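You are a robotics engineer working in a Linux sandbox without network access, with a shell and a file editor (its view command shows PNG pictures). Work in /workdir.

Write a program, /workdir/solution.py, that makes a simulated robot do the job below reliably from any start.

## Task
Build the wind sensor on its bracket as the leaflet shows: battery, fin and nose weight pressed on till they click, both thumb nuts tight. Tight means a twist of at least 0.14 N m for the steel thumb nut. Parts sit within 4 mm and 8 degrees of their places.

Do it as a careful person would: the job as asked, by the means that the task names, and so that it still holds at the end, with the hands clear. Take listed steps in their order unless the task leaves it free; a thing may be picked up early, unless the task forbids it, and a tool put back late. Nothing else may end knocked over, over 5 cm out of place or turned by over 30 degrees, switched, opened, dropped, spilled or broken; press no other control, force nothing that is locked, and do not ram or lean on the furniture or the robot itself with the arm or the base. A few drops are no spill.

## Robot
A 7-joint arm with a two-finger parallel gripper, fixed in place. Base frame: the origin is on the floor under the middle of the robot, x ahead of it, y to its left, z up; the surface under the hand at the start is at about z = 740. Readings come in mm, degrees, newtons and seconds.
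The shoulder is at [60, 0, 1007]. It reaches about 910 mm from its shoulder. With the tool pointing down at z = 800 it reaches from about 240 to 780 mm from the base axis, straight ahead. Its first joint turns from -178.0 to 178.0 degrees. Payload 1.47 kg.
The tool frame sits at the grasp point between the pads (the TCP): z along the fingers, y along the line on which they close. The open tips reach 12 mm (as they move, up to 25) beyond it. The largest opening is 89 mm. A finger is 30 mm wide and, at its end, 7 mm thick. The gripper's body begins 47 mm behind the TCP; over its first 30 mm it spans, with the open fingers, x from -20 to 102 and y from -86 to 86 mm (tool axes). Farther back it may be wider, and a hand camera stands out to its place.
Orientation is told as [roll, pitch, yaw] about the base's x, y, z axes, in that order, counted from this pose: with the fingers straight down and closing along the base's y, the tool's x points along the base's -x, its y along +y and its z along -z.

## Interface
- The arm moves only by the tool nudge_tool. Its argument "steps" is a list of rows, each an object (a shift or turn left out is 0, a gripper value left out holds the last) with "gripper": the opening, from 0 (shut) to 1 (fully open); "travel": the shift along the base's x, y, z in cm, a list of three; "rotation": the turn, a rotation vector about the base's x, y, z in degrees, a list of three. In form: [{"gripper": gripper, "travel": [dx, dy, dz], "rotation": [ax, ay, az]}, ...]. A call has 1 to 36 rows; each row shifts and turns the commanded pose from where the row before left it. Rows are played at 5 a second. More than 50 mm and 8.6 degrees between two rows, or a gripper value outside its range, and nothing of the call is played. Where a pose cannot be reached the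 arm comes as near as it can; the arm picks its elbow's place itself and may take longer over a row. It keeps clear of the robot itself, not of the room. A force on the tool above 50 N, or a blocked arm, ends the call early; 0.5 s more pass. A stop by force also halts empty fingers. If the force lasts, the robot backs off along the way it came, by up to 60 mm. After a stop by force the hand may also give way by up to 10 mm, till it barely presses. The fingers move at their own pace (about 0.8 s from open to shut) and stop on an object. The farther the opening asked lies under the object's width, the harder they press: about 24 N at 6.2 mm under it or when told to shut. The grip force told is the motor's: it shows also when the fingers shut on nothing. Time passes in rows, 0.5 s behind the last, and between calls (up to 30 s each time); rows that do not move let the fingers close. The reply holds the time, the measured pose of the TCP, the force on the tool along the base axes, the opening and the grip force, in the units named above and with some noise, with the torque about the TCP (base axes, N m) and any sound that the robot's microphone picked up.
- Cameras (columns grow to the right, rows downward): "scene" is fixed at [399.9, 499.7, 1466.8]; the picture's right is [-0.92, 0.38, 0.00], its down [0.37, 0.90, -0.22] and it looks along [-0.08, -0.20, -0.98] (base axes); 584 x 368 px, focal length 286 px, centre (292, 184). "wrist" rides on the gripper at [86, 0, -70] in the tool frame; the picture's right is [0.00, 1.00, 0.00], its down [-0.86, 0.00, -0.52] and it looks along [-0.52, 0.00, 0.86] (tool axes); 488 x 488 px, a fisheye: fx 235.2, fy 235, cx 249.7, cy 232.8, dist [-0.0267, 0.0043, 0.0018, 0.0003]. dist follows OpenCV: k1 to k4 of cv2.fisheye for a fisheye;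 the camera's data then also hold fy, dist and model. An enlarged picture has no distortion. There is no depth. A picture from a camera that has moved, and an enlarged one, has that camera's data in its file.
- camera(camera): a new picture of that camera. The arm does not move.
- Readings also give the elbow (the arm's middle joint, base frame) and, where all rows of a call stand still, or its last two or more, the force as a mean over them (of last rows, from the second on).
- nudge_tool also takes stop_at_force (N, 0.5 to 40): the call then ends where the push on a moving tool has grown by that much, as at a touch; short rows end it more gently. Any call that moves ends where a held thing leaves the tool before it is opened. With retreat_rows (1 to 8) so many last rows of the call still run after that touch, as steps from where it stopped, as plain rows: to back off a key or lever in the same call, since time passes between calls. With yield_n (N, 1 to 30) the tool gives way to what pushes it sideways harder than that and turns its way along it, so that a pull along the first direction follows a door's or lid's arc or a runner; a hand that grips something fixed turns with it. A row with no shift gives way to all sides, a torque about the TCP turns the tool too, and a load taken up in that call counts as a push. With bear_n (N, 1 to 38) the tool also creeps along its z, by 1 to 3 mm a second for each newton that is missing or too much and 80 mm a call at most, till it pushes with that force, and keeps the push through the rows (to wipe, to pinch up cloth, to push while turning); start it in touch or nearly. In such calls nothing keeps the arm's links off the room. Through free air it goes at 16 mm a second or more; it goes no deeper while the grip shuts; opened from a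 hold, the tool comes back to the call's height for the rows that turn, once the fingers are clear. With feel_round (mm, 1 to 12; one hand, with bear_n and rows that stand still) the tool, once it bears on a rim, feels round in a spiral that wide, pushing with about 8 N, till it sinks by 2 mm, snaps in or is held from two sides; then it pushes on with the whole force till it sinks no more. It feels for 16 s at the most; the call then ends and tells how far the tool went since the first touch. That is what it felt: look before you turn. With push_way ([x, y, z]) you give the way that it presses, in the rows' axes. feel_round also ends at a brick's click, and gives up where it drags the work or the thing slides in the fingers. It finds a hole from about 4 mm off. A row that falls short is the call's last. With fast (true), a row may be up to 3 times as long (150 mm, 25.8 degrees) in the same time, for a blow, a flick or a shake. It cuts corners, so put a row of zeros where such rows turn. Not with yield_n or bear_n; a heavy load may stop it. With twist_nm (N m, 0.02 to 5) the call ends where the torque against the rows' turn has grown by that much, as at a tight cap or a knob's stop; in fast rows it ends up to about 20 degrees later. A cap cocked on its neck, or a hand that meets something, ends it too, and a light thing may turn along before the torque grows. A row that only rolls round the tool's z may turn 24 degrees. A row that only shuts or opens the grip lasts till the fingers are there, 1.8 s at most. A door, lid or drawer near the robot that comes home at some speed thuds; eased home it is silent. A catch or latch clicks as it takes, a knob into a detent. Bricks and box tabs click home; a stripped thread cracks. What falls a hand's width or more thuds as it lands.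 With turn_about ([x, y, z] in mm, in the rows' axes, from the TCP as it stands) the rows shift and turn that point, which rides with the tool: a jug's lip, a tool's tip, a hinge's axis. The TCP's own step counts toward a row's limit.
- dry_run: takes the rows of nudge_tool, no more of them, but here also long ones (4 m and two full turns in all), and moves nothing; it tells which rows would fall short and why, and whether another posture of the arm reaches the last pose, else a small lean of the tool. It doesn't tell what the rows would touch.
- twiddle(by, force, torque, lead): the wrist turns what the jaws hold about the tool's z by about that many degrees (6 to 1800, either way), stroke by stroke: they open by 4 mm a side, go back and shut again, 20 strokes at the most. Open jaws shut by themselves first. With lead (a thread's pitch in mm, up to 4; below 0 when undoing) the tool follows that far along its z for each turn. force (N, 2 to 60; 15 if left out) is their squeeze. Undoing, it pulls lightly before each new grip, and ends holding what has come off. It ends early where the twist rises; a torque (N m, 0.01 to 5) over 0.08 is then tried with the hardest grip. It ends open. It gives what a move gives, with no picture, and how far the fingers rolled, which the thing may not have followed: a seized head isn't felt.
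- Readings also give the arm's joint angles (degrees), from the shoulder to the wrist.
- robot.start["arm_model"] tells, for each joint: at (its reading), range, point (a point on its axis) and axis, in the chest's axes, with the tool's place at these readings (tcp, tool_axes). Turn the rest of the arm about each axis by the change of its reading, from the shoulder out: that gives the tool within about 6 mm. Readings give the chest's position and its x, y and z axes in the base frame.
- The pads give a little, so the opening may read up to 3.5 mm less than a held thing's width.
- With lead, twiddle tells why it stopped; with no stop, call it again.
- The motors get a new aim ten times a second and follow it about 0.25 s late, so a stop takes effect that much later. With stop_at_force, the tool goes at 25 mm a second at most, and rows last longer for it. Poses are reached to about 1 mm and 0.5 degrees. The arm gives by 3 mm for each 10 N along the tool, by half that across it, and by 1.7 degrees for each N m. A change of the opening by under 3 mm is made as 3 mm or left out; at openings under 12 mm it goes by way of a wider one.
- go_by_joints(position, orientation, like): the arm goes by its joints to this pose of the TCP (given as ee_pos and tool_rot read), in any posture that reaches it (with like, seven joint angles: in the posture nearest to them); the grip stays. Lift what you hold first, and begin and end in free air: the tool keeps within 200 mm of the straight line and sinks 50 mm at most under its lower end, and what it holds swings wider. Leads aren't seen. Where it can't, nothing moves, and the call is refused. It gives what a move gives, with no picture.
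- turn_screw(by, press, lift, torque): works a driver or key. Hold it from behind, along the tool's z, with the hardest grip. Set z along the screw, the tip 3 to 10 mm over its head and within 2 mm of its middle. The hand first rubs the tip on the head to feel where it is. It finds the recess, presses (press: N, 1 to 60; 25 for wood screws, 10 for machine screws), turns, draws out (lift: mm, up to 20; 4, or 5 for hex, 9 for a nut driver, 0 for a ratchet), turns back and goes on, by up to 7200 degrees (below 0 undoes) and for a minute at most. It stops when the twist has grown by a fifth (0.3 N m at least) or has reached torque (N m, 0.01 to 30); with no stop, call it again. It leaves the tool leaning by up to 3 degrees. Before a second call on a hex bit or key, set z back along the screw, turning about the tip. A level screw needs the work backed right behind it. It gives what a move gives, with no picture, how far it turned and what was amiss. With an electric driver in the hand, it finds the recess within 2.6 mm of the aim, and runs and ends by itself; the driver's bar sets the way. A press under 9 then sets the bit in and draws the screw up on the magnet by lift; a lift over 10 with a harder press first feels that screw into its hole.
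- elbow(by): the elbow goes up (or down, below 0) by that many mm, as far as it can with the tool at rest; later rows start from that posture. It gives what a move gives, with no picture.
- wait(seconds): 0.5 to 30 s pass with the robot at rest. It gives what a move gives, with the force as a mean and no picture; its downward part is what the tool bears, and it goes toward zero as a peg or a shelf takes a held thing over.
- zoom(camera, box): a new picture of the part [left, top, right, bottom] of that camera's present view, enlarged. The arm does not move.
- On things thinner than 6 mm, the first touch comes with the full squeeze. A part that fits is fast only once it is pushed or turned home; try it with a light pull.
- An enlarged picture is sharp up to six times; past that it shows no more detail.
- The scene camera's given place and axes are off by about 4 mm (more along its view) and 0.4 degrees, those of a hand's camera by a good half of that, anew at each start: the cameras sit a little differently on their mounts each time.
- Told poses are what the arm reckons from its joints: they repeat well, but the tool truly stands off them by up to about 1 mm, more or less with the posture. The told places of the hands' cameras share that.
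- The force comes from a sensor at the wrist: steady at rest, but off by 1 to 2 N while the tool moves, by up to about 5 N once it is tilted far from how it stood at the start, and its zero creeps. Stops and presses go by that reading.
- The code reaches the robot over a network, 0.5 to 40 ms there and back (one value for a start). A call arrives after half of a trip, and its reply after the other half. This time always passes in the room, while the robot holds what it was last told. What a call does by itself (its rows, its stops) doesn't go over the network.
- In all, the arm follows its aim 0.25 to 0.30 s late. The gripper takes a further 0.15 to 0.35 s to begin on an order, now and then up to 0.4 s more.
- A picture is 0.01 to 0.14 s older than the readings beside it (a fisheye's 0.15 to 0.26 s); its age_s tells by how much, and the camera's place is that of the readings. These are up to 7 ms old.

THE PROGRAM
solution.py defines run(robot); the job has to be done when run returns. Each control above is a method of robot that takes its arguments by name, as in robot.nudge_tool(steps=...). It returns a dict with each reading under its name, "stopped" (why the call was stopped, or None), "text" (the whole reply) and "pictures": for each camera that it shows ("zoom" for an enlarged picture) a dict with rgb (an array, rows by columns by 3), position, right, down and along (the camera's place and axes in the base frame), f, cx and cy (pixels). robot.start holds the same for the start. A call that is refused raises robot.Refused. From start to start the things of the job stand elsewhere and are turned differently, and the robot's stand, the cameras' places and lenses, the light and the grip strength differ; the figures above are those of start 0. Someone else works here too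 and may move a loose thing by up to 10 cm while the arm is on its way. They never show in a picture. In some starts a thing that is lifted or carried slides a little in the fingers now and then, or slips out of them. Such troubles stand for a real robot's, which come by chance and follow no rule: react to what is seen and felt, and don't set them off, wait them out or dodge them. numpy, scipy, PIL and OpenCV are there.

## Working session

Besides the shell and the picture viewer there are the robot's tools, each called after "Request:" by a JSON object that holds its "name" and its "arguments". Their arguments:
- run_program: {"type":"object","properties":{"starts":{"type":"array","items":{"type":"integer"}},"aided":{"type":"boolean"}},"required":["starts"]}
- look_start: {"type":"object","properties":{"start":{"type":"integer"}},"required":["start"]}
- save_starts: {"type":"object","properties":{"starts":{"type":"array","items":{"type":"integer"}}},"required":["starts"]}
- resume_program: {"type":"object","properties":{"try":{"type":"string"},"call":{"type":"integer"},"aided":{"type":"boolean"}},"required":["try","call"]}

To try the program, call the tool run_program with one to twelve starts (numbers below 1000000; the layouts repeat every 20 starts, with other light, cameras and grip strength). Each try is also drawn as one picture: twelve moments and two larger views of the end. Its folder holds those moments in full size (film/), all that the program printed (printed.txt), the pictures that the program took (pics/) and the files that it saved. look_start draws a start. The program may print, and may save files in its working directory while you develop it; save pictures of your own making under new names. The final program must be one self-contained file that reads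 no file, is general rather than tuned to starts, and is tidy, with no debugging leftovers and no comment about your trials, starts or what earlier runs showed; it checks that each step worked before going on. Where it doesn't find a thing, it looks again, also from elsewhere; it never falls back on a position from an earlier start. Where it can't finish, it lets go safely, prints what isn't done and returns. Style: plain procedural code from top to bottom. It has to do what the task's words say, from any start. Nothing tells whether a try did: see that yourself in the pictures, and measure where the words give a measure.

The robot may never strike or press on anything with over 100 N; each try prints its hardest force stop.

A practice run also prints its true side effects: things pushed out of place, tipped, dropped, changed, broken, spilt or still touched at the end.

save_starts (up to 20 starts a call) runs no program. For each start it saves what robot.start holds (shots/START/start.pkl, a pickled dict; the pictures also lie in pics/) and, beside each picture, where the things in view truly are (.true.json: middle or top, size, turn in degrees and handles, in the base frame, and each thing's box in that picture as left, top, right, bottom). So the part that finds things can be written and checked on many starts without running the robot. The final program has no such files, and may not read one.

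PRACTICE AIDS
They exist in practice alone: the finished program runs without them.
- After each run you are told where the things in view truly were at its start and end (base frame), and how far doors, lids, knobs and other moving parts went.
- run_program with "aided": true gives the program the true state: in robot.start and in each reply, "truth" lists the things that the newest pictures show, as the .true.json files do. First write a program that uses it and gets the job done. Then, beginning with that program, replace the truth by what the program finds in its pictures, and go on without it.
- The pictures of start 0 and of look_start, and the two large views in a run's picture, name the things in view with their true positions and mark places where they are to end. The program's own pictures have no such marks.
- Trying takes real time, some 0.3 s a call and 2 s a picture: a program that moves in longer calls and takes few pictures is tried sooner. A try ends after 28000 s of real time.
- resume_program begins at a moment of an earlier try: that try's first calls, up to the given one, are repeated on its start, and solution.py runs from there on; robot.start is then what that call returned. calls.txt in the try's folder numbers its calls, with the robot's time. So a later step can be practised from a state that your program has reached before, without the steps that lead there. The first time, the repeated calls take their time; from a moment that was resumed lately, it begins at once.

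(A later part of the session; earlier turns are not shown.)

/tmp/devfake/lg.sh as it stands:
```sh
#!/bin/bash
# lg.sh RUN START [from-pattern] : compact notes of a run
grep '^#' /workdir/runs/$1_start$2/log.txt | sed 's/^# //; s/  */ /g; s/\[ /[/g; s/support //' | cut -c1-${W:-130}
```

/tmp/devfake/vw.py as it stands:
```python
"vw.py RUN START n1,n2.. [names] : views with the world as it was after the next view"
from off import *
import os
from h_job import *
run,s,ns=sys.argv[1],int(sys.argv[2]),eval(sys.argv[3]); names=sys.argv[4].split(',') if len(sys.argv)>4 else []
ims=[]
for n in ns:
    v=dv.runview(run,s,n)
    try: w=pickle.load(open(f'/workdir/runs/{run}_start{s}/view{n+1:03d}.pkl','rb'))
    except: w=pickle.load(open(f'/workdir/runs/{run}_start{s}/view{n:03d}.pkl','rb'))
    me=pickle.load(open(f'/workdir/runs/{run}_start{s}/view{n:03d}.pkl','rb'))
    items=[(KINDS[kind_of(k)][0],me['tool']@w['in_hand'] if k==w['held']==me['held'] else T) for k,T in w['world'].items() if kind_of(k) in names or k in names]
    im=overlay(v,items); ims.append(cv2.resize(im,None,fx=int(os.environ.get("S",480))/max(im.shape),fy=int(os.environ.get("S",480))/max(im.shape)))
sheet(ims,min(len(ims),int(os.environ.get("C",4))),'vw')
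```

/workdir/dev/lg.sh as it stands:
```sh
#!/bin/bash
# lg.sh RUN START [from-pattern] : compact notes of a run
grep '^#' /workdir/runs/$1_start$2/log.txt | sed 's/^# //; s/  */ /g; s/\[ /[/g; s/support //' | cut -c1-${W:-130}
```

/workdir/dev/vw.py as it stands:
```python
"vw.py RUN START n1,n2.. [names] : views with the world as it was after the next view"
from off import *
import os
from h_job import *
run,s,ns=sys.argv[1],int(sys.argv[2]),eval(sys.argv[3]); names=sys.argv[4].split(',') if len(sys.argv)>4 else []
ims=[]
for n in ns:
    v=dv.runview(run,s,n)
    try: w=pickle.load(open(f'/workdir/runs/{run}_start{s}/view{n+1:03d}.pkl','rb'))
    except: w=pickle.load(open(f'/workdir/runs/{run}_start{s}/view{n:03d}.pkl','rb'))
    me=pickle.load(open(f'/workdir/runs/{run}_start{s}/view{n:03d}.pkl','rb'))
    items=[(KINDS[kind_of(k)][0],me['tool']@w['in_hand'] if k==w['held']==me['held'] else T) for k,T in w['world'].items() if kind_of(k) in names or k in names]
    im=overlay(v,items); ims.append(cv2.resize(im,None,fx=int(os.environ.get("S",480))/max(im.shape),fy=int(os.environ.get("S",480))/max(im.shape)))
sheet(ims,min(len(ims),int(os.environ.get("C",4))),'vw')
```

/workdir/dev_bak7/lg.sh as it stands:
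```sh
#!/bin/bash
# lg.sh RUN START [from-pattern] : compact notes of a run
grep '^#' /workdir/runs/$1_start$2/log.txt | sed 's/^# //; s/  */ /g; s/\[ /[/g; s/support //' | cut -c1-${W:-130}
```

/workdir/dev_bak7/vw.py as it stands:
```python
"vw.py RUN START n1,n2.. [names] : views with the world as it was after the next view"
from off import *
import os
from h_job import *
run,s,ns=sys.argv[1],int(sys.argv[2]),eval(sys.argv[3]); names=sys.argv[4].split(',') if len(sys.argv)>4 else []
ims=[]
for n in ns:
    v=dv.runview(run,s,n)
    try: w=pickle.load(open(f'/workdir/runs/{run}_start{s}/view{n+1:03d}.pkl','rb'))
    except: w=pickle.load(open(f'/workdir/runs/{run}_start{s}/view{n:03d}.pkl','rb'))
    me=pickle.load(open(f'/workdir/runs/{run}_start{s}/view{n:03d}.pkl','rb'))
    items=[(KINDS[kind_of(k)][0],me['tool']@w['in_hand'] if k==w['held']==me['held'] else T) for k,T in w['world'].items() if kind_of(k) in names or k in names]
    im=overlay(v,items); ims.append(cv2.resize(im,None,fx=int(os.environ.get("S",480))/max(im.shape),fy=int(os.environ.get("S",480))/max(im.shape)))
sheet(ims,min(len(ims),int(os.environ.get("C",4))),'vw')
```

View /workdir/runs/046_start171/film.png

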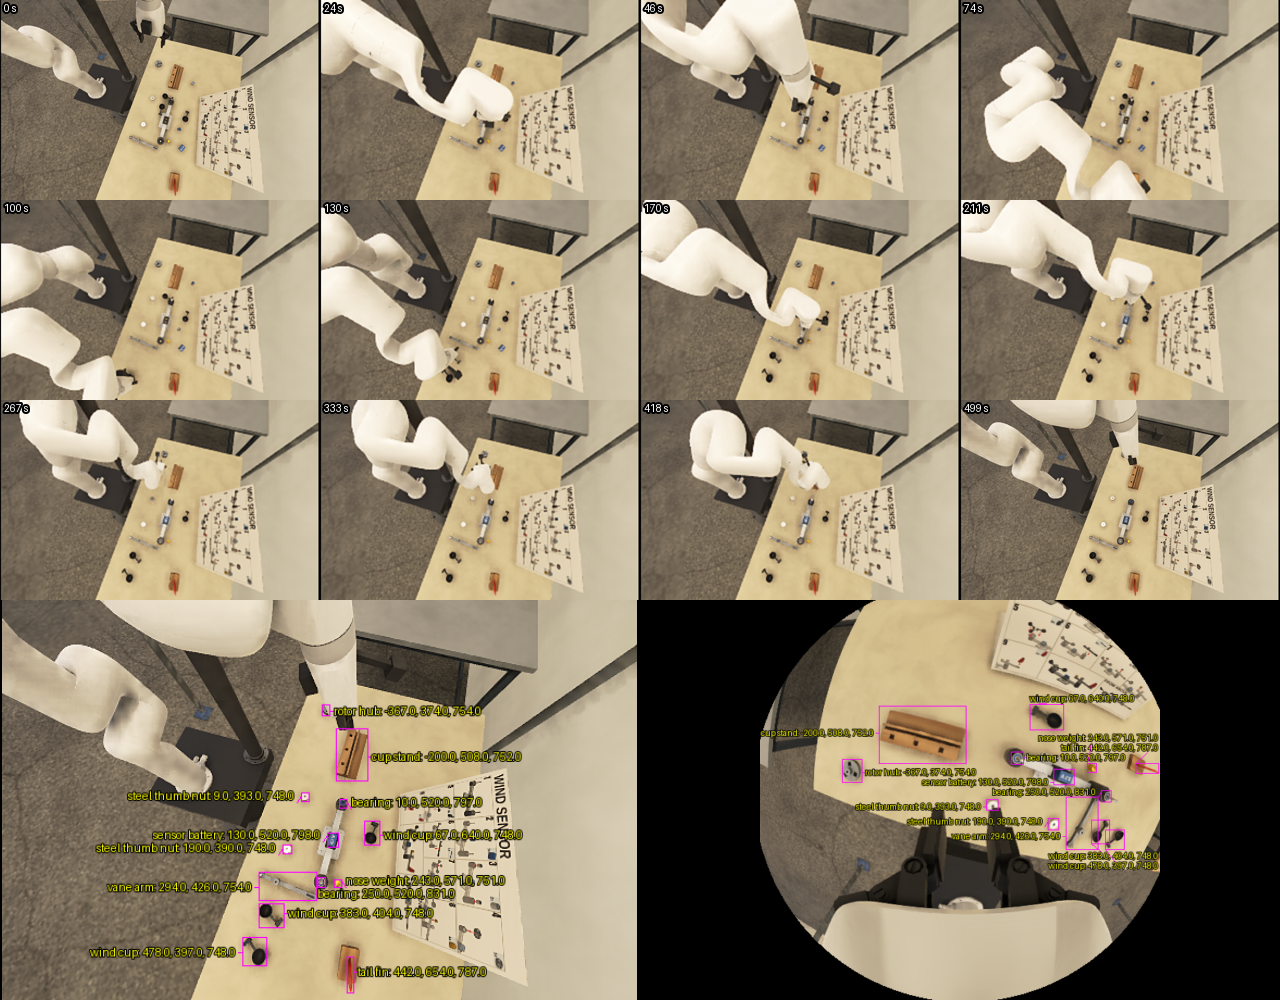

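```bash
cd /workdir/dev; cat t35.py t5.py st.py; for s in 163 165 168 169 170; do echo == $s; W=150 ./lg.sh 046 $s | grep -n -B7 -A6 TROUBLE | grep -v pick_out | cut -c1-150; done | head -330
```

```text
from st import *
from t5 import setw
def load(run,s,tag,n):
    state(run,s,tag); base={k:i.base for k,i in world.items()}; v=setw(run,s,n)
    for k,i in world.items(): i.base=base.get(k)
    arm.held=arm.width=None
    return v
def show(name):
    t=time.time(); a=plan_aside(name); print('aside',a and (a.cost,a.place[:3,3],lean_of(a.place)),'%.0fs'%(time.time()-t))
    t=time.time(); p=best_drag(name); print('drag',p and (p[0][:3,3],lean_of(p[0]),p[1]),'%.0fs'%(time.time()-t))
if __name__=='__main__':
    load('045',101,'2',114); print(world['bearing 2'].pose, apply(inverse(world['bracket'].pose),middle_of('bearing 2'))); show('bearing 2')
    import re
    for l in open('/workdir/runs/045_start105/log.txt'):
        m=re.match(r'# identify fin (\d+) \[(.*?)\]',l)
        if m: last=m
        if l.startswith('# identified') and 'last' in dir():
            n=int(last[1]); spot=np.array(last[2].split(),float)
            load('045',105,'11',n); vs=[setw('045',105,n+i) for i in range(3)]; load('045',105,'11',n); del world['fin']
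            T=identify('fin',spot,vs); world['fin']=SimpleNamespace(model=FIN,pose=T,base=None); print(T[:3,3],from_edge(middle_of('fin')))
            t=time.time(); p=plan_step(STEPS[-1]); print('step',p and (p.cost,p.by),'%.0fs'%(time.time()-t))
            if not p: show('fin')
from off import *
import h_job,g_plan,f_find,e_hand,d_arm
from h_job import *
for m in (h_job,g_plan,f_find,e_hand,d_arm): m.say=print
def setw(run,s,n):
    v=dv.runview(run,s,n); world.clear()
    for k,T in v.rec['world'].items(): world[k]=SimpleNamespace(model=LEAFLET if k=='leaflet' else KINDS[kind_of(k)][0],pose=T,base=None)
    return v
learn_arm(SimpleNamespace(start=pickle.load(open('/workdir/shots/13/start.pkl','rb'))))
if __name__=='__main__':
  for n in (100,102,104):
    v=setw('034',13,n)
    print([ (t['tilt'],t['yaw'],t['centre'],t['foot_top_z']) for t in v.rec['truth'] if 'vane' in t['name']])
    T0=world['vane'].pose
    for p in range(0,8):
        g=T0@shift(z=14)@turn(y=p)@shift(z=-14)
        f=fit(VANE,g,[v],LOOSE,3,others_than('vane'))
        print(n,p,offset(T0,f.pose),'%.2f'%f.support,f.count)
"st.py: offline state from a checkpoint"
from off import *
import h_job,g_plan,f_find,e_hand,d_arm
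from h_job import *
for m in (h_job,g_plan,f_find,e_hand,d_arm): m.say=print
G={**vars(h_job)}; exec(open('/workdir/dev/dbg.py').read(),G)
def state(run,s,tag):
    learn_arm(SimpleNamespace(start=pickle.load(open(f'/workdir/shots/{s%20}/start.pkl','rb'))))
    G['restore'](None,f'{run}_start{s}/',tag) if 0 else None
    a,w,_,top,steps=pickle.load(open(f'/workdir/runs/{run}_start{s}/state_{tag}.pkl','rb'))
    vars(arm).update(a); world.clear(); table.spots=np.unique(np.round(np.array(top[0])/20)*20,axis=0) if isinstance(top[0],list) else top[0]; table.tone=top[2]; table.gain=top[3] if len(top)>3 else 1; lost.clear(); lost.update(top[1])
    for n,i in w.items(): world[n]=SimpleNamespace(model=LEAFLET if n=='leaflet' else KINDS[kind_of(n)][0],**i)
    for x,y in zip(STEPS,steps): vars(x).update({k:v for k,v in y.items() if k not in('kind','base','seat','entry','rests_at','focus')})
== 163
29-measure nose 44 [-0.05 -0.01 -0.28 0. 0. 0. ] 1.00 77
30-measure nose 45 [0.59 -0.27 -0.06 0.5 -0.73 -0.5 ] 0.98 58
31-measure nose 46 [0.14 -0.06 -2.01 -0.05 -0.79 -0.03] 1.00 62
32-measure nose 47 [-0.46 -0.33 -0.37 0. 0. 0. ] 0.99 77
33-plan battery 4.933966665893445 1.0 0 [0. 0. 0.]
34-measure battery 48 [-0.18 -0.06 0.49 0. 0. -0.98] 0.92 125
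35-measure battery 49 [0.06 0.41 -0.41 0.65 -0.15 0. ] 1.00 102
36:TROUBLE stopped on the way (the held thing left the tool; the commanded pose is now the measured one)
37-measure bearing 1 51 [0.29 -0.24 -0.09 0. 0. -0. ] 0.98 372
38-measure cup 2 53 [0.05 -2.23 0.51 -0.13 -0.63 -0.24] 0.92 686
39-identify battery 56 [365.13 394.46 752. ] 0.43 0.35 0.35 0.24 0.43 0.23 0.32 0.42 0.32 0.36 0.35 0.41 0.38 0.28 0.43 0.30 0.97 0.45 0.30
40-identified 0.97 468 [350.83 389.21 749.77] [0. 1. 0.]
41-aside battery 6.727867653921518 3.5 [0. 0. 0.] [460. 661.11 746. ] 0.0
42-measure battery 59 [-0.12 -0.38 0.63 0. -0.21 -0. ] 1.00 125
--
159-checkpoint 9 478
160-plan nut 2 1.782459073730361 1.6 0 [0. 0. 0.]
161-measure nut 2 130 [0.24 -0.34 0.38 0. 0. -0. ] 1.00 136
162-measure nut 2 131 [0.07 0.15 -0.23 0.57 0.35 0.01] 1.00 123
163-measure nut 2 132 [0.77 -0.05 -2.33 -0.23 -0.55 0. ] 0.98 126
164-measure bracket 133 [0.21 0.21 0.07 0. 0. -0. ] 0.95 114
165-measure nut 2 134 [-0.2 -0.03 -0.17 0. 0.15 -0.01] 0.99 126
166:TROUBLE the nut 2 sits too awkwardly in the hand
167-measure nut 2 135 [-0.05 0.01 -0.05 0.02 0.04 0. ] 0.99 126
168-measure nut 2 136 [-0.02 0.01 -0.06 -0. -0.17 0. ] 1.00 126
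169-measure nut 2 137 [-0.59 0.34 0.32 0. 0. -0. ] 0.99 136
170-plan nut 2 1.804452174019621 1.6 0 [0. 0. 0.]
171-measure nut 2 138 [-0.51 -0.79 0.09 0. 0. -0. ] 0.98 136
172:TROUBLE stopped on the way (stopped in row 3: the held thing left the tool; the commanded pose is now the measured one)
173-identify nut 141 [559.79 181.44 752. ] 0.32 0.43 0.27 0.33 0.34 0.34 0.33 0.29 0.32 0.28 0.37 0.31 0.33 0.29 0.43 1.00 0.35 0.43
174-identified 1.00 406 [559.58 180.41 739.53] [0. 0. 1.]
175-plan nut 2 1.6575232048736934 1.6 0 [0. 0. 0.]
176-measure nut 2 144 [0.27 -0.03 0.57 0. 0. -0. ] 0.99 136
177-measure nut 2 145 [-0.12 -0.77 0.47 -0.24 0.76 -0.05] 1.00 122
178-measure nut 2 146 [0.04 -0.05 0.06 -0.03 0.02 -0. ] 0.99 122
== 165
80-checkpoint 5 225
81-plan cup 2 2.0899453405953805 0.0 -105 [0. 0. 0.]
82-swing hub -105 cup 3 3.9909539023255896
83-measure hub 71 [-0.1 0.55 0.08 -0.04 0.22 -0.02] 0.95 518
84-measure hub 72 [-0.21 0.15 -0.15 -0.09 -0.33 0.59] 0.97 522
85-measure cup 2 73 [0.3 -1.97 0.89 1.3 0.13 0.93] 0.97 368
86-measure cup 2 74 [-0.27 -0.69 -0.15 -1.01 0.43 0.1 ] 0.98 358
87:TROUBLE stopped on the way (stopped in row 3: the held thing left the tool; the commanded pose is now the measured one)
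88-identify cup 77 [382.84 315.18 752. ] 0.43 0.35 0.44 0.42 0.89 0.43 0.35 0.59 0.49 0.89 0.53 0.40 0.43 0.50 0.89 0.92 0.51
89-identified 0.92 1075 [431.68 300.28 746.75] [0.2 -0.98 -0. ]
90-plan cup 2 2.30621814092107 1.0 0 [0. 0. 0.]
91-measure cup 2 80 [0.39 0.08 0.13 -0.1 -0.03 0.41] 1.00 314
92-measure cup 2 81 [-0.19 -0.23 0.06 1.4 -0.55 0.42] 0.95 333
93-measure cup 2 82 [0.01 0.21 0.27 1.28 0.24 0. ] 0.90 343
--
199-felt [0.82 0.53 9.56 -0.1 -0.09 -0.12] [0. 0.1 1.2]
200-felt [0.11 0.1 10.95 -0.14 0.01 -0.21] [-0.5 0.3 1.1]
201-felt [1.56 -1.36 10.11 0.26 -0.29 0.22] [1.1 -1.4 0.8]
202-felt [0.09 0.51 11.76 -0.01 0.41 -0.13] [0.1 0. 1.4]
203-felt [0.51 0.85 9.63 -0.14 -0.09 -0.21] [0. -0.1 1.4]
204-felt [0.89 0.15 11.55 0.3 -0.19 0.31] [-0.2 -0.2 1.6]
205-felt [0.43 -0.22 11.52 -0.18 0.01 -0.2 ] [-0.1 -0.3 1.3]
206:TROUBLE the fin doesn't go in
207-measure fin 143 [-0.01 -0.26 -0.15 -0.54 0.01 -0.63] 0.90 244
208-REFUSED go_by_joints it found no way there; nothing moved {'position': [508.5, 238.5, 903.1], 'orientation': [15.5, 0.3, 158.0], 'like': [32.1, 20
209-measure fin 144 [-0.01 0.4 0.01 0.72 -0.02 1.29] 0.91 240
210-measure fin 145 [0.53 1.69 -1.63 0. 1.4 -0. ] 0.88 293
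211-plan fin 19.001326528676085 15.35 0 [0. 0. 0.]
212-measure fin 146 [-0.32 0.47 1.38 0. -0.13 0. ] 0.99 325
--
238-felt [0.3 0.47 9.59 0.11 -0.05 0.02] [-0.1 0.3 1.5]
239-felt [-0.54 0.29 11.06 0.11 -0.05 0.12] [-0.6 0.7 1.2]
240-felt [1.34 0.32 9.41 0.11 -0.15 0.02] [-0.1 -0.3 1.6]
241-felt [0.27 0.44 9.63 -0.32 0.04 -0.01] [-0.2 0.2 1.8]
242-felt [-0.29 0.93 11.32 0.28 0.36 0.08] [0.2 0.1 1.9]
243-felt [1.13 0.24 11.26 0.15 -0.15 0.11] [0.2 0. 1.8]
244-felt [0.89 0.16 11.45 -0.21 -0.05 -0.32] [0.2 0.1 1.4]
245:TROUBLE the fin doesn't go in
246-measure fin 160 [0.01 0.05 -0.06 -0.07 -0.01 -0.03] 0.90 263
247-measure fin 161 [0.03 0.11 -0.17 -0.22 -0.05 -0.38] 0.92 263
248-measure fin 162 [-0.59 1.31 0.77 0. 0. 2.1 ] 0.85 245
249-plan fin 31.08598410160611 19.7 30 [0. 0. 0.]
250-swing vane 30 vane 2.230812804558781
251-measure vane 163 [0.59 -1.09 0.29 -1.97 -0.73 0.16] 0.78 302
== 168
18-measure vane 30 [0.06 -0.41 -0.52 0. 0. 0.05] 0.76 901
19-measure nose 32 [-0.87 -0.64 -0.05 0. 0. 0. ] 0.99 135
20-measure fin 34 [0.49 -0.04 -0.54 0. 0. -2.3 ] 0.88 426
21-checkpoint 0 62
22-aside cup 1 8.955868463871841 6.4 [0. 0. 0.] [486.03 222.06 748.61] 89.99999999999999
23-measure cup 1 36 [-0.35 -2. 1.37 0.6 -0.6 -0.79] 0.96 375
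24:TROUBLE the fingers missed the cup 1
25-measure cup 1 37 [36.56 10.26 -34.73 11.3 -46.39 -4.42] 0.27 672
26-measure cup 3 39 [0.34 0.69 0.2 0.55 0.41 -0.43] 0.91 742
27-identify cup 42 [450.22 610.64 752. ] 0.17 0.18 0.15 0.18 0.24 0.21 0.20 0.20 0.16 0.18 0.19 0.19 0.41 0.19 0.53 0.86 0.33
28-identified 0.86 1041 [454.48 615.8 747.16] [0.29 -0.96 0.01]
29-aside cup 1 11.684269890373999 5.5 [0. 0. 0.] [137.94 646.03 748.61] 89.99999999999999
30-measure cup 1 45 [0.01 0.02 0.14 -0.39 -0.17 0.73] 0.91 352
--
55-felt [0.57 0.14 0.38 -0.03 -0.04 -0.04] [-0.5 -0.5 3. ]
56-measure bearing 1 64 [0.46 0.11 0.25 -0.02 -0.06 -0. ] 1.00 126
57-sits bearing 1 [0.13 0.45 0.25] 0.06291976782220017
58-checkpoint 2 192
59-plan bearing 2 2.4086615021984352 0.0 0 [0. 0. 0.]
60-measure bearing 2 65 [-0.37 -0.14 0.26 0. 0. -0. ] 0.97 187
61-measure bearing 2 66 [-0.12 -0.4 -0.09 -0.36 0.06 0. ] 0.96 163
62:TROUBLE stopped on the way (the held thing left the tool; the commanded pose is now the measured one)
63-measure cup 3 68 [0.6 -0.02 0.18 -0.05 0.13 -0.35] 0.91 718
64-measure vane 70 [0.39 0.02 -0. 0. 0. -0.02] 0.74 841
65-identify bearing 73 [579.47 152.56 752. ] 0.32 0.38 0.36 0.41 0.37 0.42 0.41 0.36 0.38 0.38 0.37 0.35 0.39 0.41 0.43 1.00 0.47
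66-identified 1.00 561 [579.62 152.51 740.01] [0. 0. 1.]
67-plan bearing 2 2.3985839555621737 0.0 0 [0. 0. 0.]
68-measure bearing 2 76 [-0.05 -0.06 0.26 0. 0. -0. ] 0.98 187
--
102-checkpoint 5 326
103-plan cup 3 1.8784958389678055 0.0 -60 [0. 0. 0.]
104-swing hub -60 cup 1 3.7756212826303805
105-measure hub 97 [0.25 0.27 -0.09 0.07 0.22 0.05] 0.94 507
106-measure hub 98 [-0.44 0.06 -0.1 0.05 -0.19 -0.54] 0.95 505
107-measure cup 3 99 [-0.5 0.3 -0.13 0.03 -0.13 0.28] 0.96 379
108-measure cup 3 100 [-0.31 0.44 0.24 1. -0.15 0.29] 0.92 363
109:TROUBLE stopped on the way (the held thing left the tool; the commanded pose is now the measured one)
110-measure vane 102 [-0.24 -0.16 0.4 0. 0. 0.01] 0.73 864
111-identify cup 105 [564.09 54.09 752. ] 0.21 0.20 0.19 0.19 0.20 0.16 0.16 0.19 0.18 0.16 0.14 0.23 0.17 0.19 0.23 0.34 0.88
112-identified 0.88 820 [605.81 66.31 746.31] [-0.07 1. 0. ]
113-plan cup 2 2.3514082215939474 0.0 0 [0. 0. 0.]
114-measure cup 2 108 [-0.98 -0.48 -0.54 -0.24 -0.37 -0.68] 0.92 378
115-measure cup 2 109 [-0.41 0.44 -0.34 1.35 -0.87 0.15] 0.91 364
--
142-measure hub 126 [-0.03 -0.3 -0.06 0.01 0.28 0.01] 0.90 698
143-swing hub 43.47170672895186 cup 3 3.3816900900872895
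144-measure hub 127 [0.2 -0.23 0.18 -1.33 -0.81 0.52] 0.92 655
145-measure hub 128 [-0.24 0.28 0.06 0.14 0.24 -2.18] 0.97 651
146-plan vane 0.06113436520843574 0.0 0 [0. 0. 0.]
147-measure vane 129 [-0.13 0.19 -0.11 0. 0. 0. ] 0.74 439
148-measure vane 130 [0.13 -0.33 0.03 -0.05 0.11 0.04] 0.80 457
149:TROUBLE stopped on the way (stopped in row 5: the held thing left the tool; the commanded pose is now the measured one)
150-measure fin 134 [-0.04 0.15 -0.36 0. 0. -0.05] 0.89 427
151-identify vane 137 [701.31 190.22 752. ] 0.75 0.66 0.41 0.40 0.41 0.34 0.36 0.34 0.42 0.31 0.36 0.35 0.31 0.48 0.75 0.77 0.37 0.36
152-identified 0.77 1352 [683.81 209.25 739.58] [0. 0. 1.]
153-plan vane 0.017834975735167624 0.0 0 [0. 0. 0.]
154-measure vane 140 [-0.09 0.17 0.35 0. 0. 0.08] 0.82 379
155-measure vane 141 [0.27 0.06 0.07 -0.05 0.24 -0.2 ] 0.80 393
--
185-twiddle the twist at the wrist rose to the torque asked for 232.0 162.10000000000002 [-0.07, -0.08, 0.01]
186-measure nut 2 160 [-0.13 0.48 0.1 -0.24 0.37 0. ] 0.96 137
187-sits nut 2 [-0.13 0.48 0.1 ] 0.4465440770700914
188-checkpoint 10 593
189-plan nose 5.318545927050628 4.8 0 [0. 0. 0.]
190-measure nose 161 [-0.32 -0.37 0.01 0. 0. 0. ] 0.04 74
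191-measure nose 162 [0.21 -0.41 -0. 0. 0. 0. ] 0.02 135
192:TROUBLE the nose is no longer where it was
193-measure fin 164 [-0.1 -0.25 0.34 0. 0. 0.08] 0.88 404
194-identify nose 167 [839.09 32.9 752. ] 0.96 0.97 0.96 0.97 0.97 0.96 0.97 0.97 0.96 0.50 0.43 0.47 0.44 0.48 0.97 1.00 0.49 0.49
195-identified 1.00 212 [840.45 32.88 739.77] [0. 0. 1.]
196-plan nose 4.187802887525652 3.2 0 [0. 0. 0.]
197-measure nose 170 [-0.1 0.13 0.05 0. 0. -0. ] 0.99 76
198-measure nose 171 [0.06 -0.16 -0.06 -0.15 0.27 0.06] 0.81 65
== 169
18-measure cup 1 30 [2.98 -4.7 -17.7 5.77 -16.26 0.05] 0.85 389
19-measure fin 32 [-0.29 -0.41 -0.78 0. 0. 1.08] 0.91 389
20-checkpoint 0 57
21:TROUBLE there is no way to take the cup 1
22-measure nut 1 34 [-0.35 -0.3 0.46 0. 0. -0. ] 0.97 255
23-measure fin 36 [0.33 -0.04 -0.17 0. 0. -0.37] 0.89 389
24-identify cup 39 [452.88 369.63 752. ] 0.41 0.29 0.27 0.28 0.22 0.24 0.24 0.23 0.26 0.21 0.27 0.26 0.29 0.26 0.50 0.91 0.44
25-identified 0.91 1040 [456.21 368.81 747. ] [0.29 -0.96 -0.01]
26-aside nose 13.649017173901441 6.2 [-7.5 -12.99 0. ] [180.65 479.97 741. ] 0.0
27-measure nose 42 [-0.08 -0. -0.2 0. 0. -0. ] 0.99 77
== 170
52-felt [0.24 -0.15 0.19 0.07 -0.16 0.11] [0.3 -0.1 2. ]
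53-measure bearing 1 59 [0.19 0.03 0.45 0.08 -0.32 -0. ] 1.00 128
54-sits bearing 1 [0.07 0.18 0.45] 0.33038032884656854
55-checkpoint 2 161
56-plan bearing 2 4.147453313186638 1.6 0 [0. 0. 0.]
57-measure bearing 2 60 [0. 0. 0. 0. 0. 0.] 0.00 187
58-measure bearing 2 61 [0. 0. 0. 0. 0. 0.] 0.00 374
59:TROUBLE the bearing 2 is no longer where it was
60-measure cup 2 63 [-0.26 -1.52 0.45 2.23 -0.01 0.33] 0.84 697
61-identify bearing 66 [488.42 374.38 752. ] 0.36 0.32 0.16 0.47 0.33 0.40 0.44 0.39 0.23 0.43 0.35 0.42 0.24 0.40 1.00 1.03 0.51
62-identified 1.03 561 [488.15 374.61 740.33] [0. 0. 1.]
63-plan bearing 2 4.186548956791446 1.6 0 [0. 0. 0.]
64-measure bearing 2 69 [0.3 -0.15 -0.08 0. 0. 0. ] 1.00 187
65-measure bearing 2 70 [0.05 0.39 -0. 0.08 -0.11 -0.1 ] 0.99 173
--
107-measure cup 2 92 [-0.37 0.88 -0.18 -2.09 -0.11 -0.93] 0.97 383
108-measure cup 2 93 [-0.39 0.32 0.05 -0.08 -0.03 0.29] 0.99 361
109-measure cup 2 94 [0.01 -0.55 0.06 -8.51 0.64 -2.58] 0.94 360
110-measure hub 95 [0.47 -0.05 -0.51 0.08 -0.2 -0. ] 0.58 19
111-measure hub 96 [-0.06 -0.21 0.03 0.13 0.12 0.03] 0.91 507
112-measure cup 2 97 [-0.04 -0.28 -0.1 -0.16 -0.02 -0.06] 0.95 361
113-measure cup 2 98 [0.04 -0.02 0.02 0.04 0.02 -0.02] 0.91 361
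114:TROUBLE the cup 2 sits too awkwardly in the hand
115-measure cup 2 99 [0.01 -0.01 -0. 0.02 -0. -0. ] 0.92 361
116-measure cup 2 100 [-1.31 -0.89 1.08 -10.71 1.74 -2.55] 0.96 351
117-measure cup 2 101 [0.16 1.04 0.12 0.12 0.09 -1.2 ] 0.96 357
118-measure nut 1 102 [-0.75 0.11 -0.17 0. 0. -0. ] 0.98 270
119-plan cup 3 2.0681357813255996 0.0 0 [0. 0. 0.]
120-measure cup 3 104 [-0.78 -2.23 -0.49 0.02 0.01 -0.28] 0.99 377
--
146-measure hub 120 [0.08 0.05 -0.01 0. -0.03 0.03] 0.90 597
147-swing hub 25.14965901156242 cup 3 3.9956670003931984
148-measure hub 121 [0.01 -0.09 0.14 0.12 0.01 -0.08] 0.95 559
149-measure hub 122 [0.68 0.4 0.19 -0.07 -0.03 -1.35] 0.99 555
150-plan vane 3.9014474562732113 3.2 0 [0. 0. 0.]
151-measure vane 123 [-0.29 0.02 -0.15 0. 0. 0.03] 0.80 436
152-measure vane 124 [0.19 -0.04 -0.34 -0.67 -0.22 -0.13] 0.84 473
153:TROUBLE stopped on the way (the held thing left the tool; the commanded pose is now the measured one)
154-measure nose 128 [-1.04 -0.2 -0.13 0. 0. 0. ] 1.00 153
155-identify vane 131 [733.62 57. 752. ] 0.48 0.37 0.40 0.32 0.45 0.36 0.40 0.42 0.42 0.40 0.44 0.44 0.26 0.38 0.49 0.72 0.38 0.33
156-identified 0.72 1326 [746.18 71.34 740.11] [0. 0. 1.]
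157-aside nose 1.4128941526520256 0.0 [0. 0. 0.] [619.46 120.35 741. ] 0.0
158-measure nose 134 [-0.23 0.08 -0.03 0. 0. -0. ] 1.00 77
159-measure nose 135 [0.17 0.41 -0.01 0.2 0.04 -0.01] 0.93 57
```

```bash
cd /workdir/dev; W=150 ./lg.sh 046 165 | sed -n '168,290p'; S=400 C=4 python3 vw.py 046 165 '[129,130,131,132,133,134,135,136]' 'fin vane'
```

```text
borne [-0.29 0.34 -0.95 -0.03 -0.19 -0.18] [0. 0.1 0.2]
measure vane 127 [1.81 -0.19 0.21 0.19 -4.28 -2.27] 0.88 476
measure nose 128 [0.02 0.06 -0.01 0.01 -0.1 -0. ] 1.00 77
sits nose [-0.05 0.05 -0.01] 0.10474875746702114
checkpoint 11 484
plan fin 27.361948998993057 19.7 0 [0. 0. 0.]
measure fin 129 [0.73 3.73 0.32 0. 0. -5.38] 0.91 245
measure fin 130 [0.34 -6.77 0.59 -0.21 0.9 16. ] 0.91 242
measure fin 131 [-0.16 0.12 0.2 0.8 0.19 1.55] 0.92 243
measure vane 133 [-1.33 0.64 -0.01 0.29 1.24 1. ] 0.93 194
measure fin 134 [-0.01 -0.11 -0.13 -0.46 0.01 -0.78] 0.91 242
felt [1.05 0.06 11.21 0.15 0.01 -0.1 ] [-0.1 0.1 1.5]
felt [1.25 0.56 11.23 0.15 0.01 -0. ] [-0.2 0.3 1.3]
felt [1.77 -0.03 9.36 -0.33 0.12 -0.02] [0.7 -0.5 1.1]
felt [0.21 0.83 9.19 0.16 0.11 -0.1 ] [0.1 0.6 1.4]
felt [-0.23 1.22 10.84 0.15 0.01 -0. ] [-0.2 0.2 1.8]
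felt [1.42 -0.07 11.05 0.22 -0.49 -0.02] [-0.2 0.1 1.4]
felt [0.75 -0.05 10.84 -0.38 0.32 0.19] [-0.1 0.2 1.4]
measure fin 135 [-0.16 -0.01 0.1 0.05 0.34 -0.32] 0.91 243
measure vane 137 [-0.26 0.11 -0.09 0.13 1.28 1.12] 0.96 178
measure fin 138 [-0.09 0.16 0.14 0.48 0.11 0.74] 0.91 244
felt [0.54 0.02 9.52 0.07 0.17 -0.09] [0.1 0.1 1.5]
felt [-0.65 0.61 10.33 -0.06 -0.33 -0.07] [-0.2 0.1 1.6]
felt [1.37 0.33 10.02 0.02 0.07 -0.09] [0.8 -0.7 1.6]
felt [0.4 0.28 9.29 0.07 0.07 -0.09] [0. -0.1 1.6]
felt [0.56 0.33 9.7 0.09 0.07 0.3 ] [0.5 0.2 1.7]
felt [0.58 0.49 11.24 0.1 0.07 -0. ] [0.1 0. 1.5]
felt [0.01 0.53 11.54 -0.19 -0.13 -0.05] [0. -0.1 1.3]
measure fin 139 [-0.05 -0.02 0.09 0.21 0.12 0.37] 0.90 245
measure vane 141 [-0.18 -0.01 0. 0.08 0.02 0.27] 0.96 202
measure fin 142 [-0.01 -0.06 -0.02 -0.13 0.02 -0.17] 0.90 245
felt [0.82 0.53 9.56 -0.1 -0.09 -0.12] [0. 0.1 1.2]
felt [0.11 0.1 10.95 -0.14 0.01 -0.21] [-0.5 0.3 1.1]
felt [1.56 -1.36 10.11 0.26 -0.29 0.22] [1.1 -1.4 0.8]
felt [0.09 0.51 11.76 -0.01 0.41 -0.13] [0.1 0. 1.4]
felt [0.51 0.85 9.63 -0.14 -0.09 -0.21] [0. -0.1 1.4]
felt [0.89 0.15 11.55 0.3 -0.19 0.31] [-0.2 -0.2 1.6]
felt [0.43 -0.22 11.52 -0.18 0.01 -0.2 ] [-0.1 -0.3 1.3]
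TROUBLE the fin doesn't go in
measure fin 143 [-0.01 -0.26 -0.15 -0.54 0.01 -0.63] 0.90 244
REFUSED go_by_joints it found no way there; nothing moved {'position': [508.5, 238.5, 903.1], 'orientation': [15.5, 0.3, 158.0], 'like': [32.1, 20.1, 
measure fin 144 [-0.01 0.4 0.01 0.72 -0.02 1.29] 0.91 240
measure fin 145 [0.53 1.69 -1.63 0. 1.4 -0. ] 0.88 293
plan fin 19.001326528676085 15.35 0 [0. 0. 0.]
measure fin 146 [-0.32 0.47 1.38 0. -0.13 0. ] 0.99 325
measure fin 147 [0.06 0.8 -0.84 -0.62 0.11 1.74] 0.89 268
REFUSED go_by_joints it found no way there; nothing moved {'position': [761.6, 158.8, 970.2], 'orientation': [-90.9, 64.2, 134.6], 'like': [1.4, 33.1,
measure fin 148 [-0.07 -0.39 0.13 1.73 0.32 0.48] 0.90 263
measure vane 150 [-0.02 -0.07 -0.09 -0.09 -0.03 0.19] 0.96 273
measure fin 151 [0.06 -0.21 0.19 0.43 0. 0.54] 0.92 263
felt [0.29 0.56 9.11 0.05 0.32 0.35] [-0.3 0.3 1.7]
felt [0.55 0.53 11.04 -0.07 -0.28 -0.32] [0.1 0.2 1.8]
felt [1.55 0.68 9.4 -0.02 0.22 0.16] [0.4 -0.2 1.5]
felt [-0.03 0.1 9.45 0.04 -0.28 -0.14] [0. -0.1 1.6]
felt [0.9 -0.41 11.16 0.17 0.22 -0.16] [0.1 0.2 1.8]
felt [0.63 0.75 11.22 0.02 -0.28 0.36] [0.1 0.1 1.6]
felt [0.8 0.25 11.3 0.2 0.02 0.03] [-0.2 0.1 1.6]
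measure fin 152 [0.06 -0.06 0.15 -0.08 0.09 -0.86] 0.93 261
measure vane 154 [0.08 0.23 -0.16 0.08 -0.05 0.22] 0.98 270
measure fin 155 [-0.16 0.05 -0.12 0.02 0.08 0.57] 0.92 262
felt [0.42 0.42 9.65 -0.12 -0.02 -0.23] [-0.5 0.2 1.4]
felt [-0. 0.11 11.32 -0.04 0.19 -0.05] [-0.8 0.7 1. ]
felt [1.52 0.3 9.24 0.08 -0.21 0.13] [-0.1 0.1 1.4]
felt [0.1 -0.03 9.58 0.09 -0.21 0.03] [-0.1 0.1 1.8]
felt [0.69 0.62 11.27 0.08 0.09 0.03] [-0.2 0.2 1.7]
felt [0.93 0.21 11.16 -0.31 0.08 0.09] [0. 0. 1.8]
felt [0.99 0.12 11.1 0.17 0.09 0.11] [0. 0.1 1.8]
measure fin 156 [0.17 -0.07 0.15 0.01 -0.08 -0.56] 0.92 262
measure vane 158 [0.22 -0.1 0.1 0.02 -0.06 0.36] 0.98 272
measure fin 159 [-0.11 0.02 -0.04 0.15 0.05 0.58] 0.91 262
felt [0.3 0.47 9.59 0.11 -0.05 0.02] [-0.1 0.3 1.5]
felt [-0.54 0.29 11.06 0.11 -0.05 0.12] [-0.6 0.7 1.2]
felt [1.34 0.32 9.41 0.11 -0.15 0.02] [-0.1 -0.3 1.6]
felt [0.27 0.44 9.63 -0.32 0.04 -0.01] [-0.2 0.2 1.8]
felt [-0.29 0.93 11.32 0.28 0.36 0.08] [0.2 0.1 1.9]
felt [1.13 0.24 11.26 0.15 -0.15 0.11] [0.2 0. 1.8]
felt [0.89 0.16 11.45 -0.21 -0.05 -0.32] [0.2 0.1 1.4]
TROUBLE the fin doesn't go in
measure fin 160 [0.01 0.05 -0.06 -0.07 -0.01 -0.03] 0.90 263
measure fin 161 [0.03 0.11 -0.17 -0.22 -0.05 -0.38] 0.92 263
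measure fin 162 [-0.59 1.31 0.77 0. 0. 2.1 ] 0.85 245
plan fin 31.08598410160611 19.7 30 [0. 0. 0.]
swing vane 30 vane 2.230812804558781
measure vane 163 [0.59 -1.09 0.29 -1.97 -0.73 0.16] 0.78 302
measure vane 164 [0.26 0.45 0.25 2.38 0.03 -0.04] 0.87 299
measure fin 165 [-0.1 2.23 -0.4 0. 0. -3.5 ] 0.86 245
measure fin 166 [1.34 -7.23 1.13 -6.1 0.97 14.39] 0.93 251
measure fin 167 [-0.07 0.23 -0.08 0.05 0.1 0.73] 0.91 252
measure vane 169 [-0.92 0.24 -0.48 -0.83 1.01 0.39] 0.99 182
measure fin 170 [-0.06 0.07 -0.04 -0.11 0.06 0.04] 0.91 251
felt [0.14 0.37 8.35 -0.19 0.23 -0.1 ] [-0.3 0.1 0.4]
borne [0.57 0.1 2.78 -0.16 0.22 -0.01] [-1. 0.3 0.6]
measure vane 172 [0.28 0.12 -0.07 -1.07 0.94 -2.04] 0.70 212
measure fin 173 [-1.78 0.81 1.73 1.23 -1.05 0.41] 0.96 228
measure vane 175 [0.42 0.08 0.22 0.7 -1.14 -0.92] 0.72 288
measure fin 176 [-0.81 0.17 0.59 0.37 -0.24 -0.55] 0.99 199
sits fin [-0.81 0.17 0.59] 0.4447005019083362
checkpoint e 773
measure hub 177 [0.32 -0.12 0.15 -1.53 -0.55 0.09] 0.85 328
measure hub 179 [-0.18 0.48 -0.19 1.33 -0.36 -0. ] 0.96 323
review cup 3 178 [0.17 -0.37 0.52 0.19 5.5 -0.41] 0.9400012
sits cup 3 [0.17 -0.37 0.52] 5.50760524758788
measure hub 181 [-0.06 -0.56 0.08 -0.85 0.46 0.18] 0.96 372
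measure hub 183 [0.24 0.36 -0.27 0.22 1.77 0.24] 0.78 305
review cup 2 182 [0.57 0.29 -0.11 -2.81 5.8 -0.88] 0.93772155
sits cup 2 [0.57 0.29 -0.11] 6.440288089943915
measure hub 185 [0.09 -0.31 0.31 0.27 -2.15 -1.03] 0.88 294
measure hub 187 [-0.09 0.22 -0.02 0.55 -0.3 0.17] 0.75 325
review cup 1 186 [-0.16 -0.12 -0.83 -0.08 2.19 0.12] 0.9164623
sits cup 1 [-0.16 -0.12 -0.83] 2.1948223725326366
measure hub 189 [0.32 -0.01 -0.1 0.02 -0.14 0.12] 0.87 416
measure vane 190 [0.21 -0.77 -0.3 0.05 -0.17 0.26] 0.87 283
swing vane -31.430418264757776 vane 2.2654364891192076
measure vane 191 [-0.2 1. -0.02 1.79 0.04 -0.14] 0.89 231
measure vane 192 [0.58 -0.91 0.17 -2.51 -0.23 0.28] 0.80 216
```

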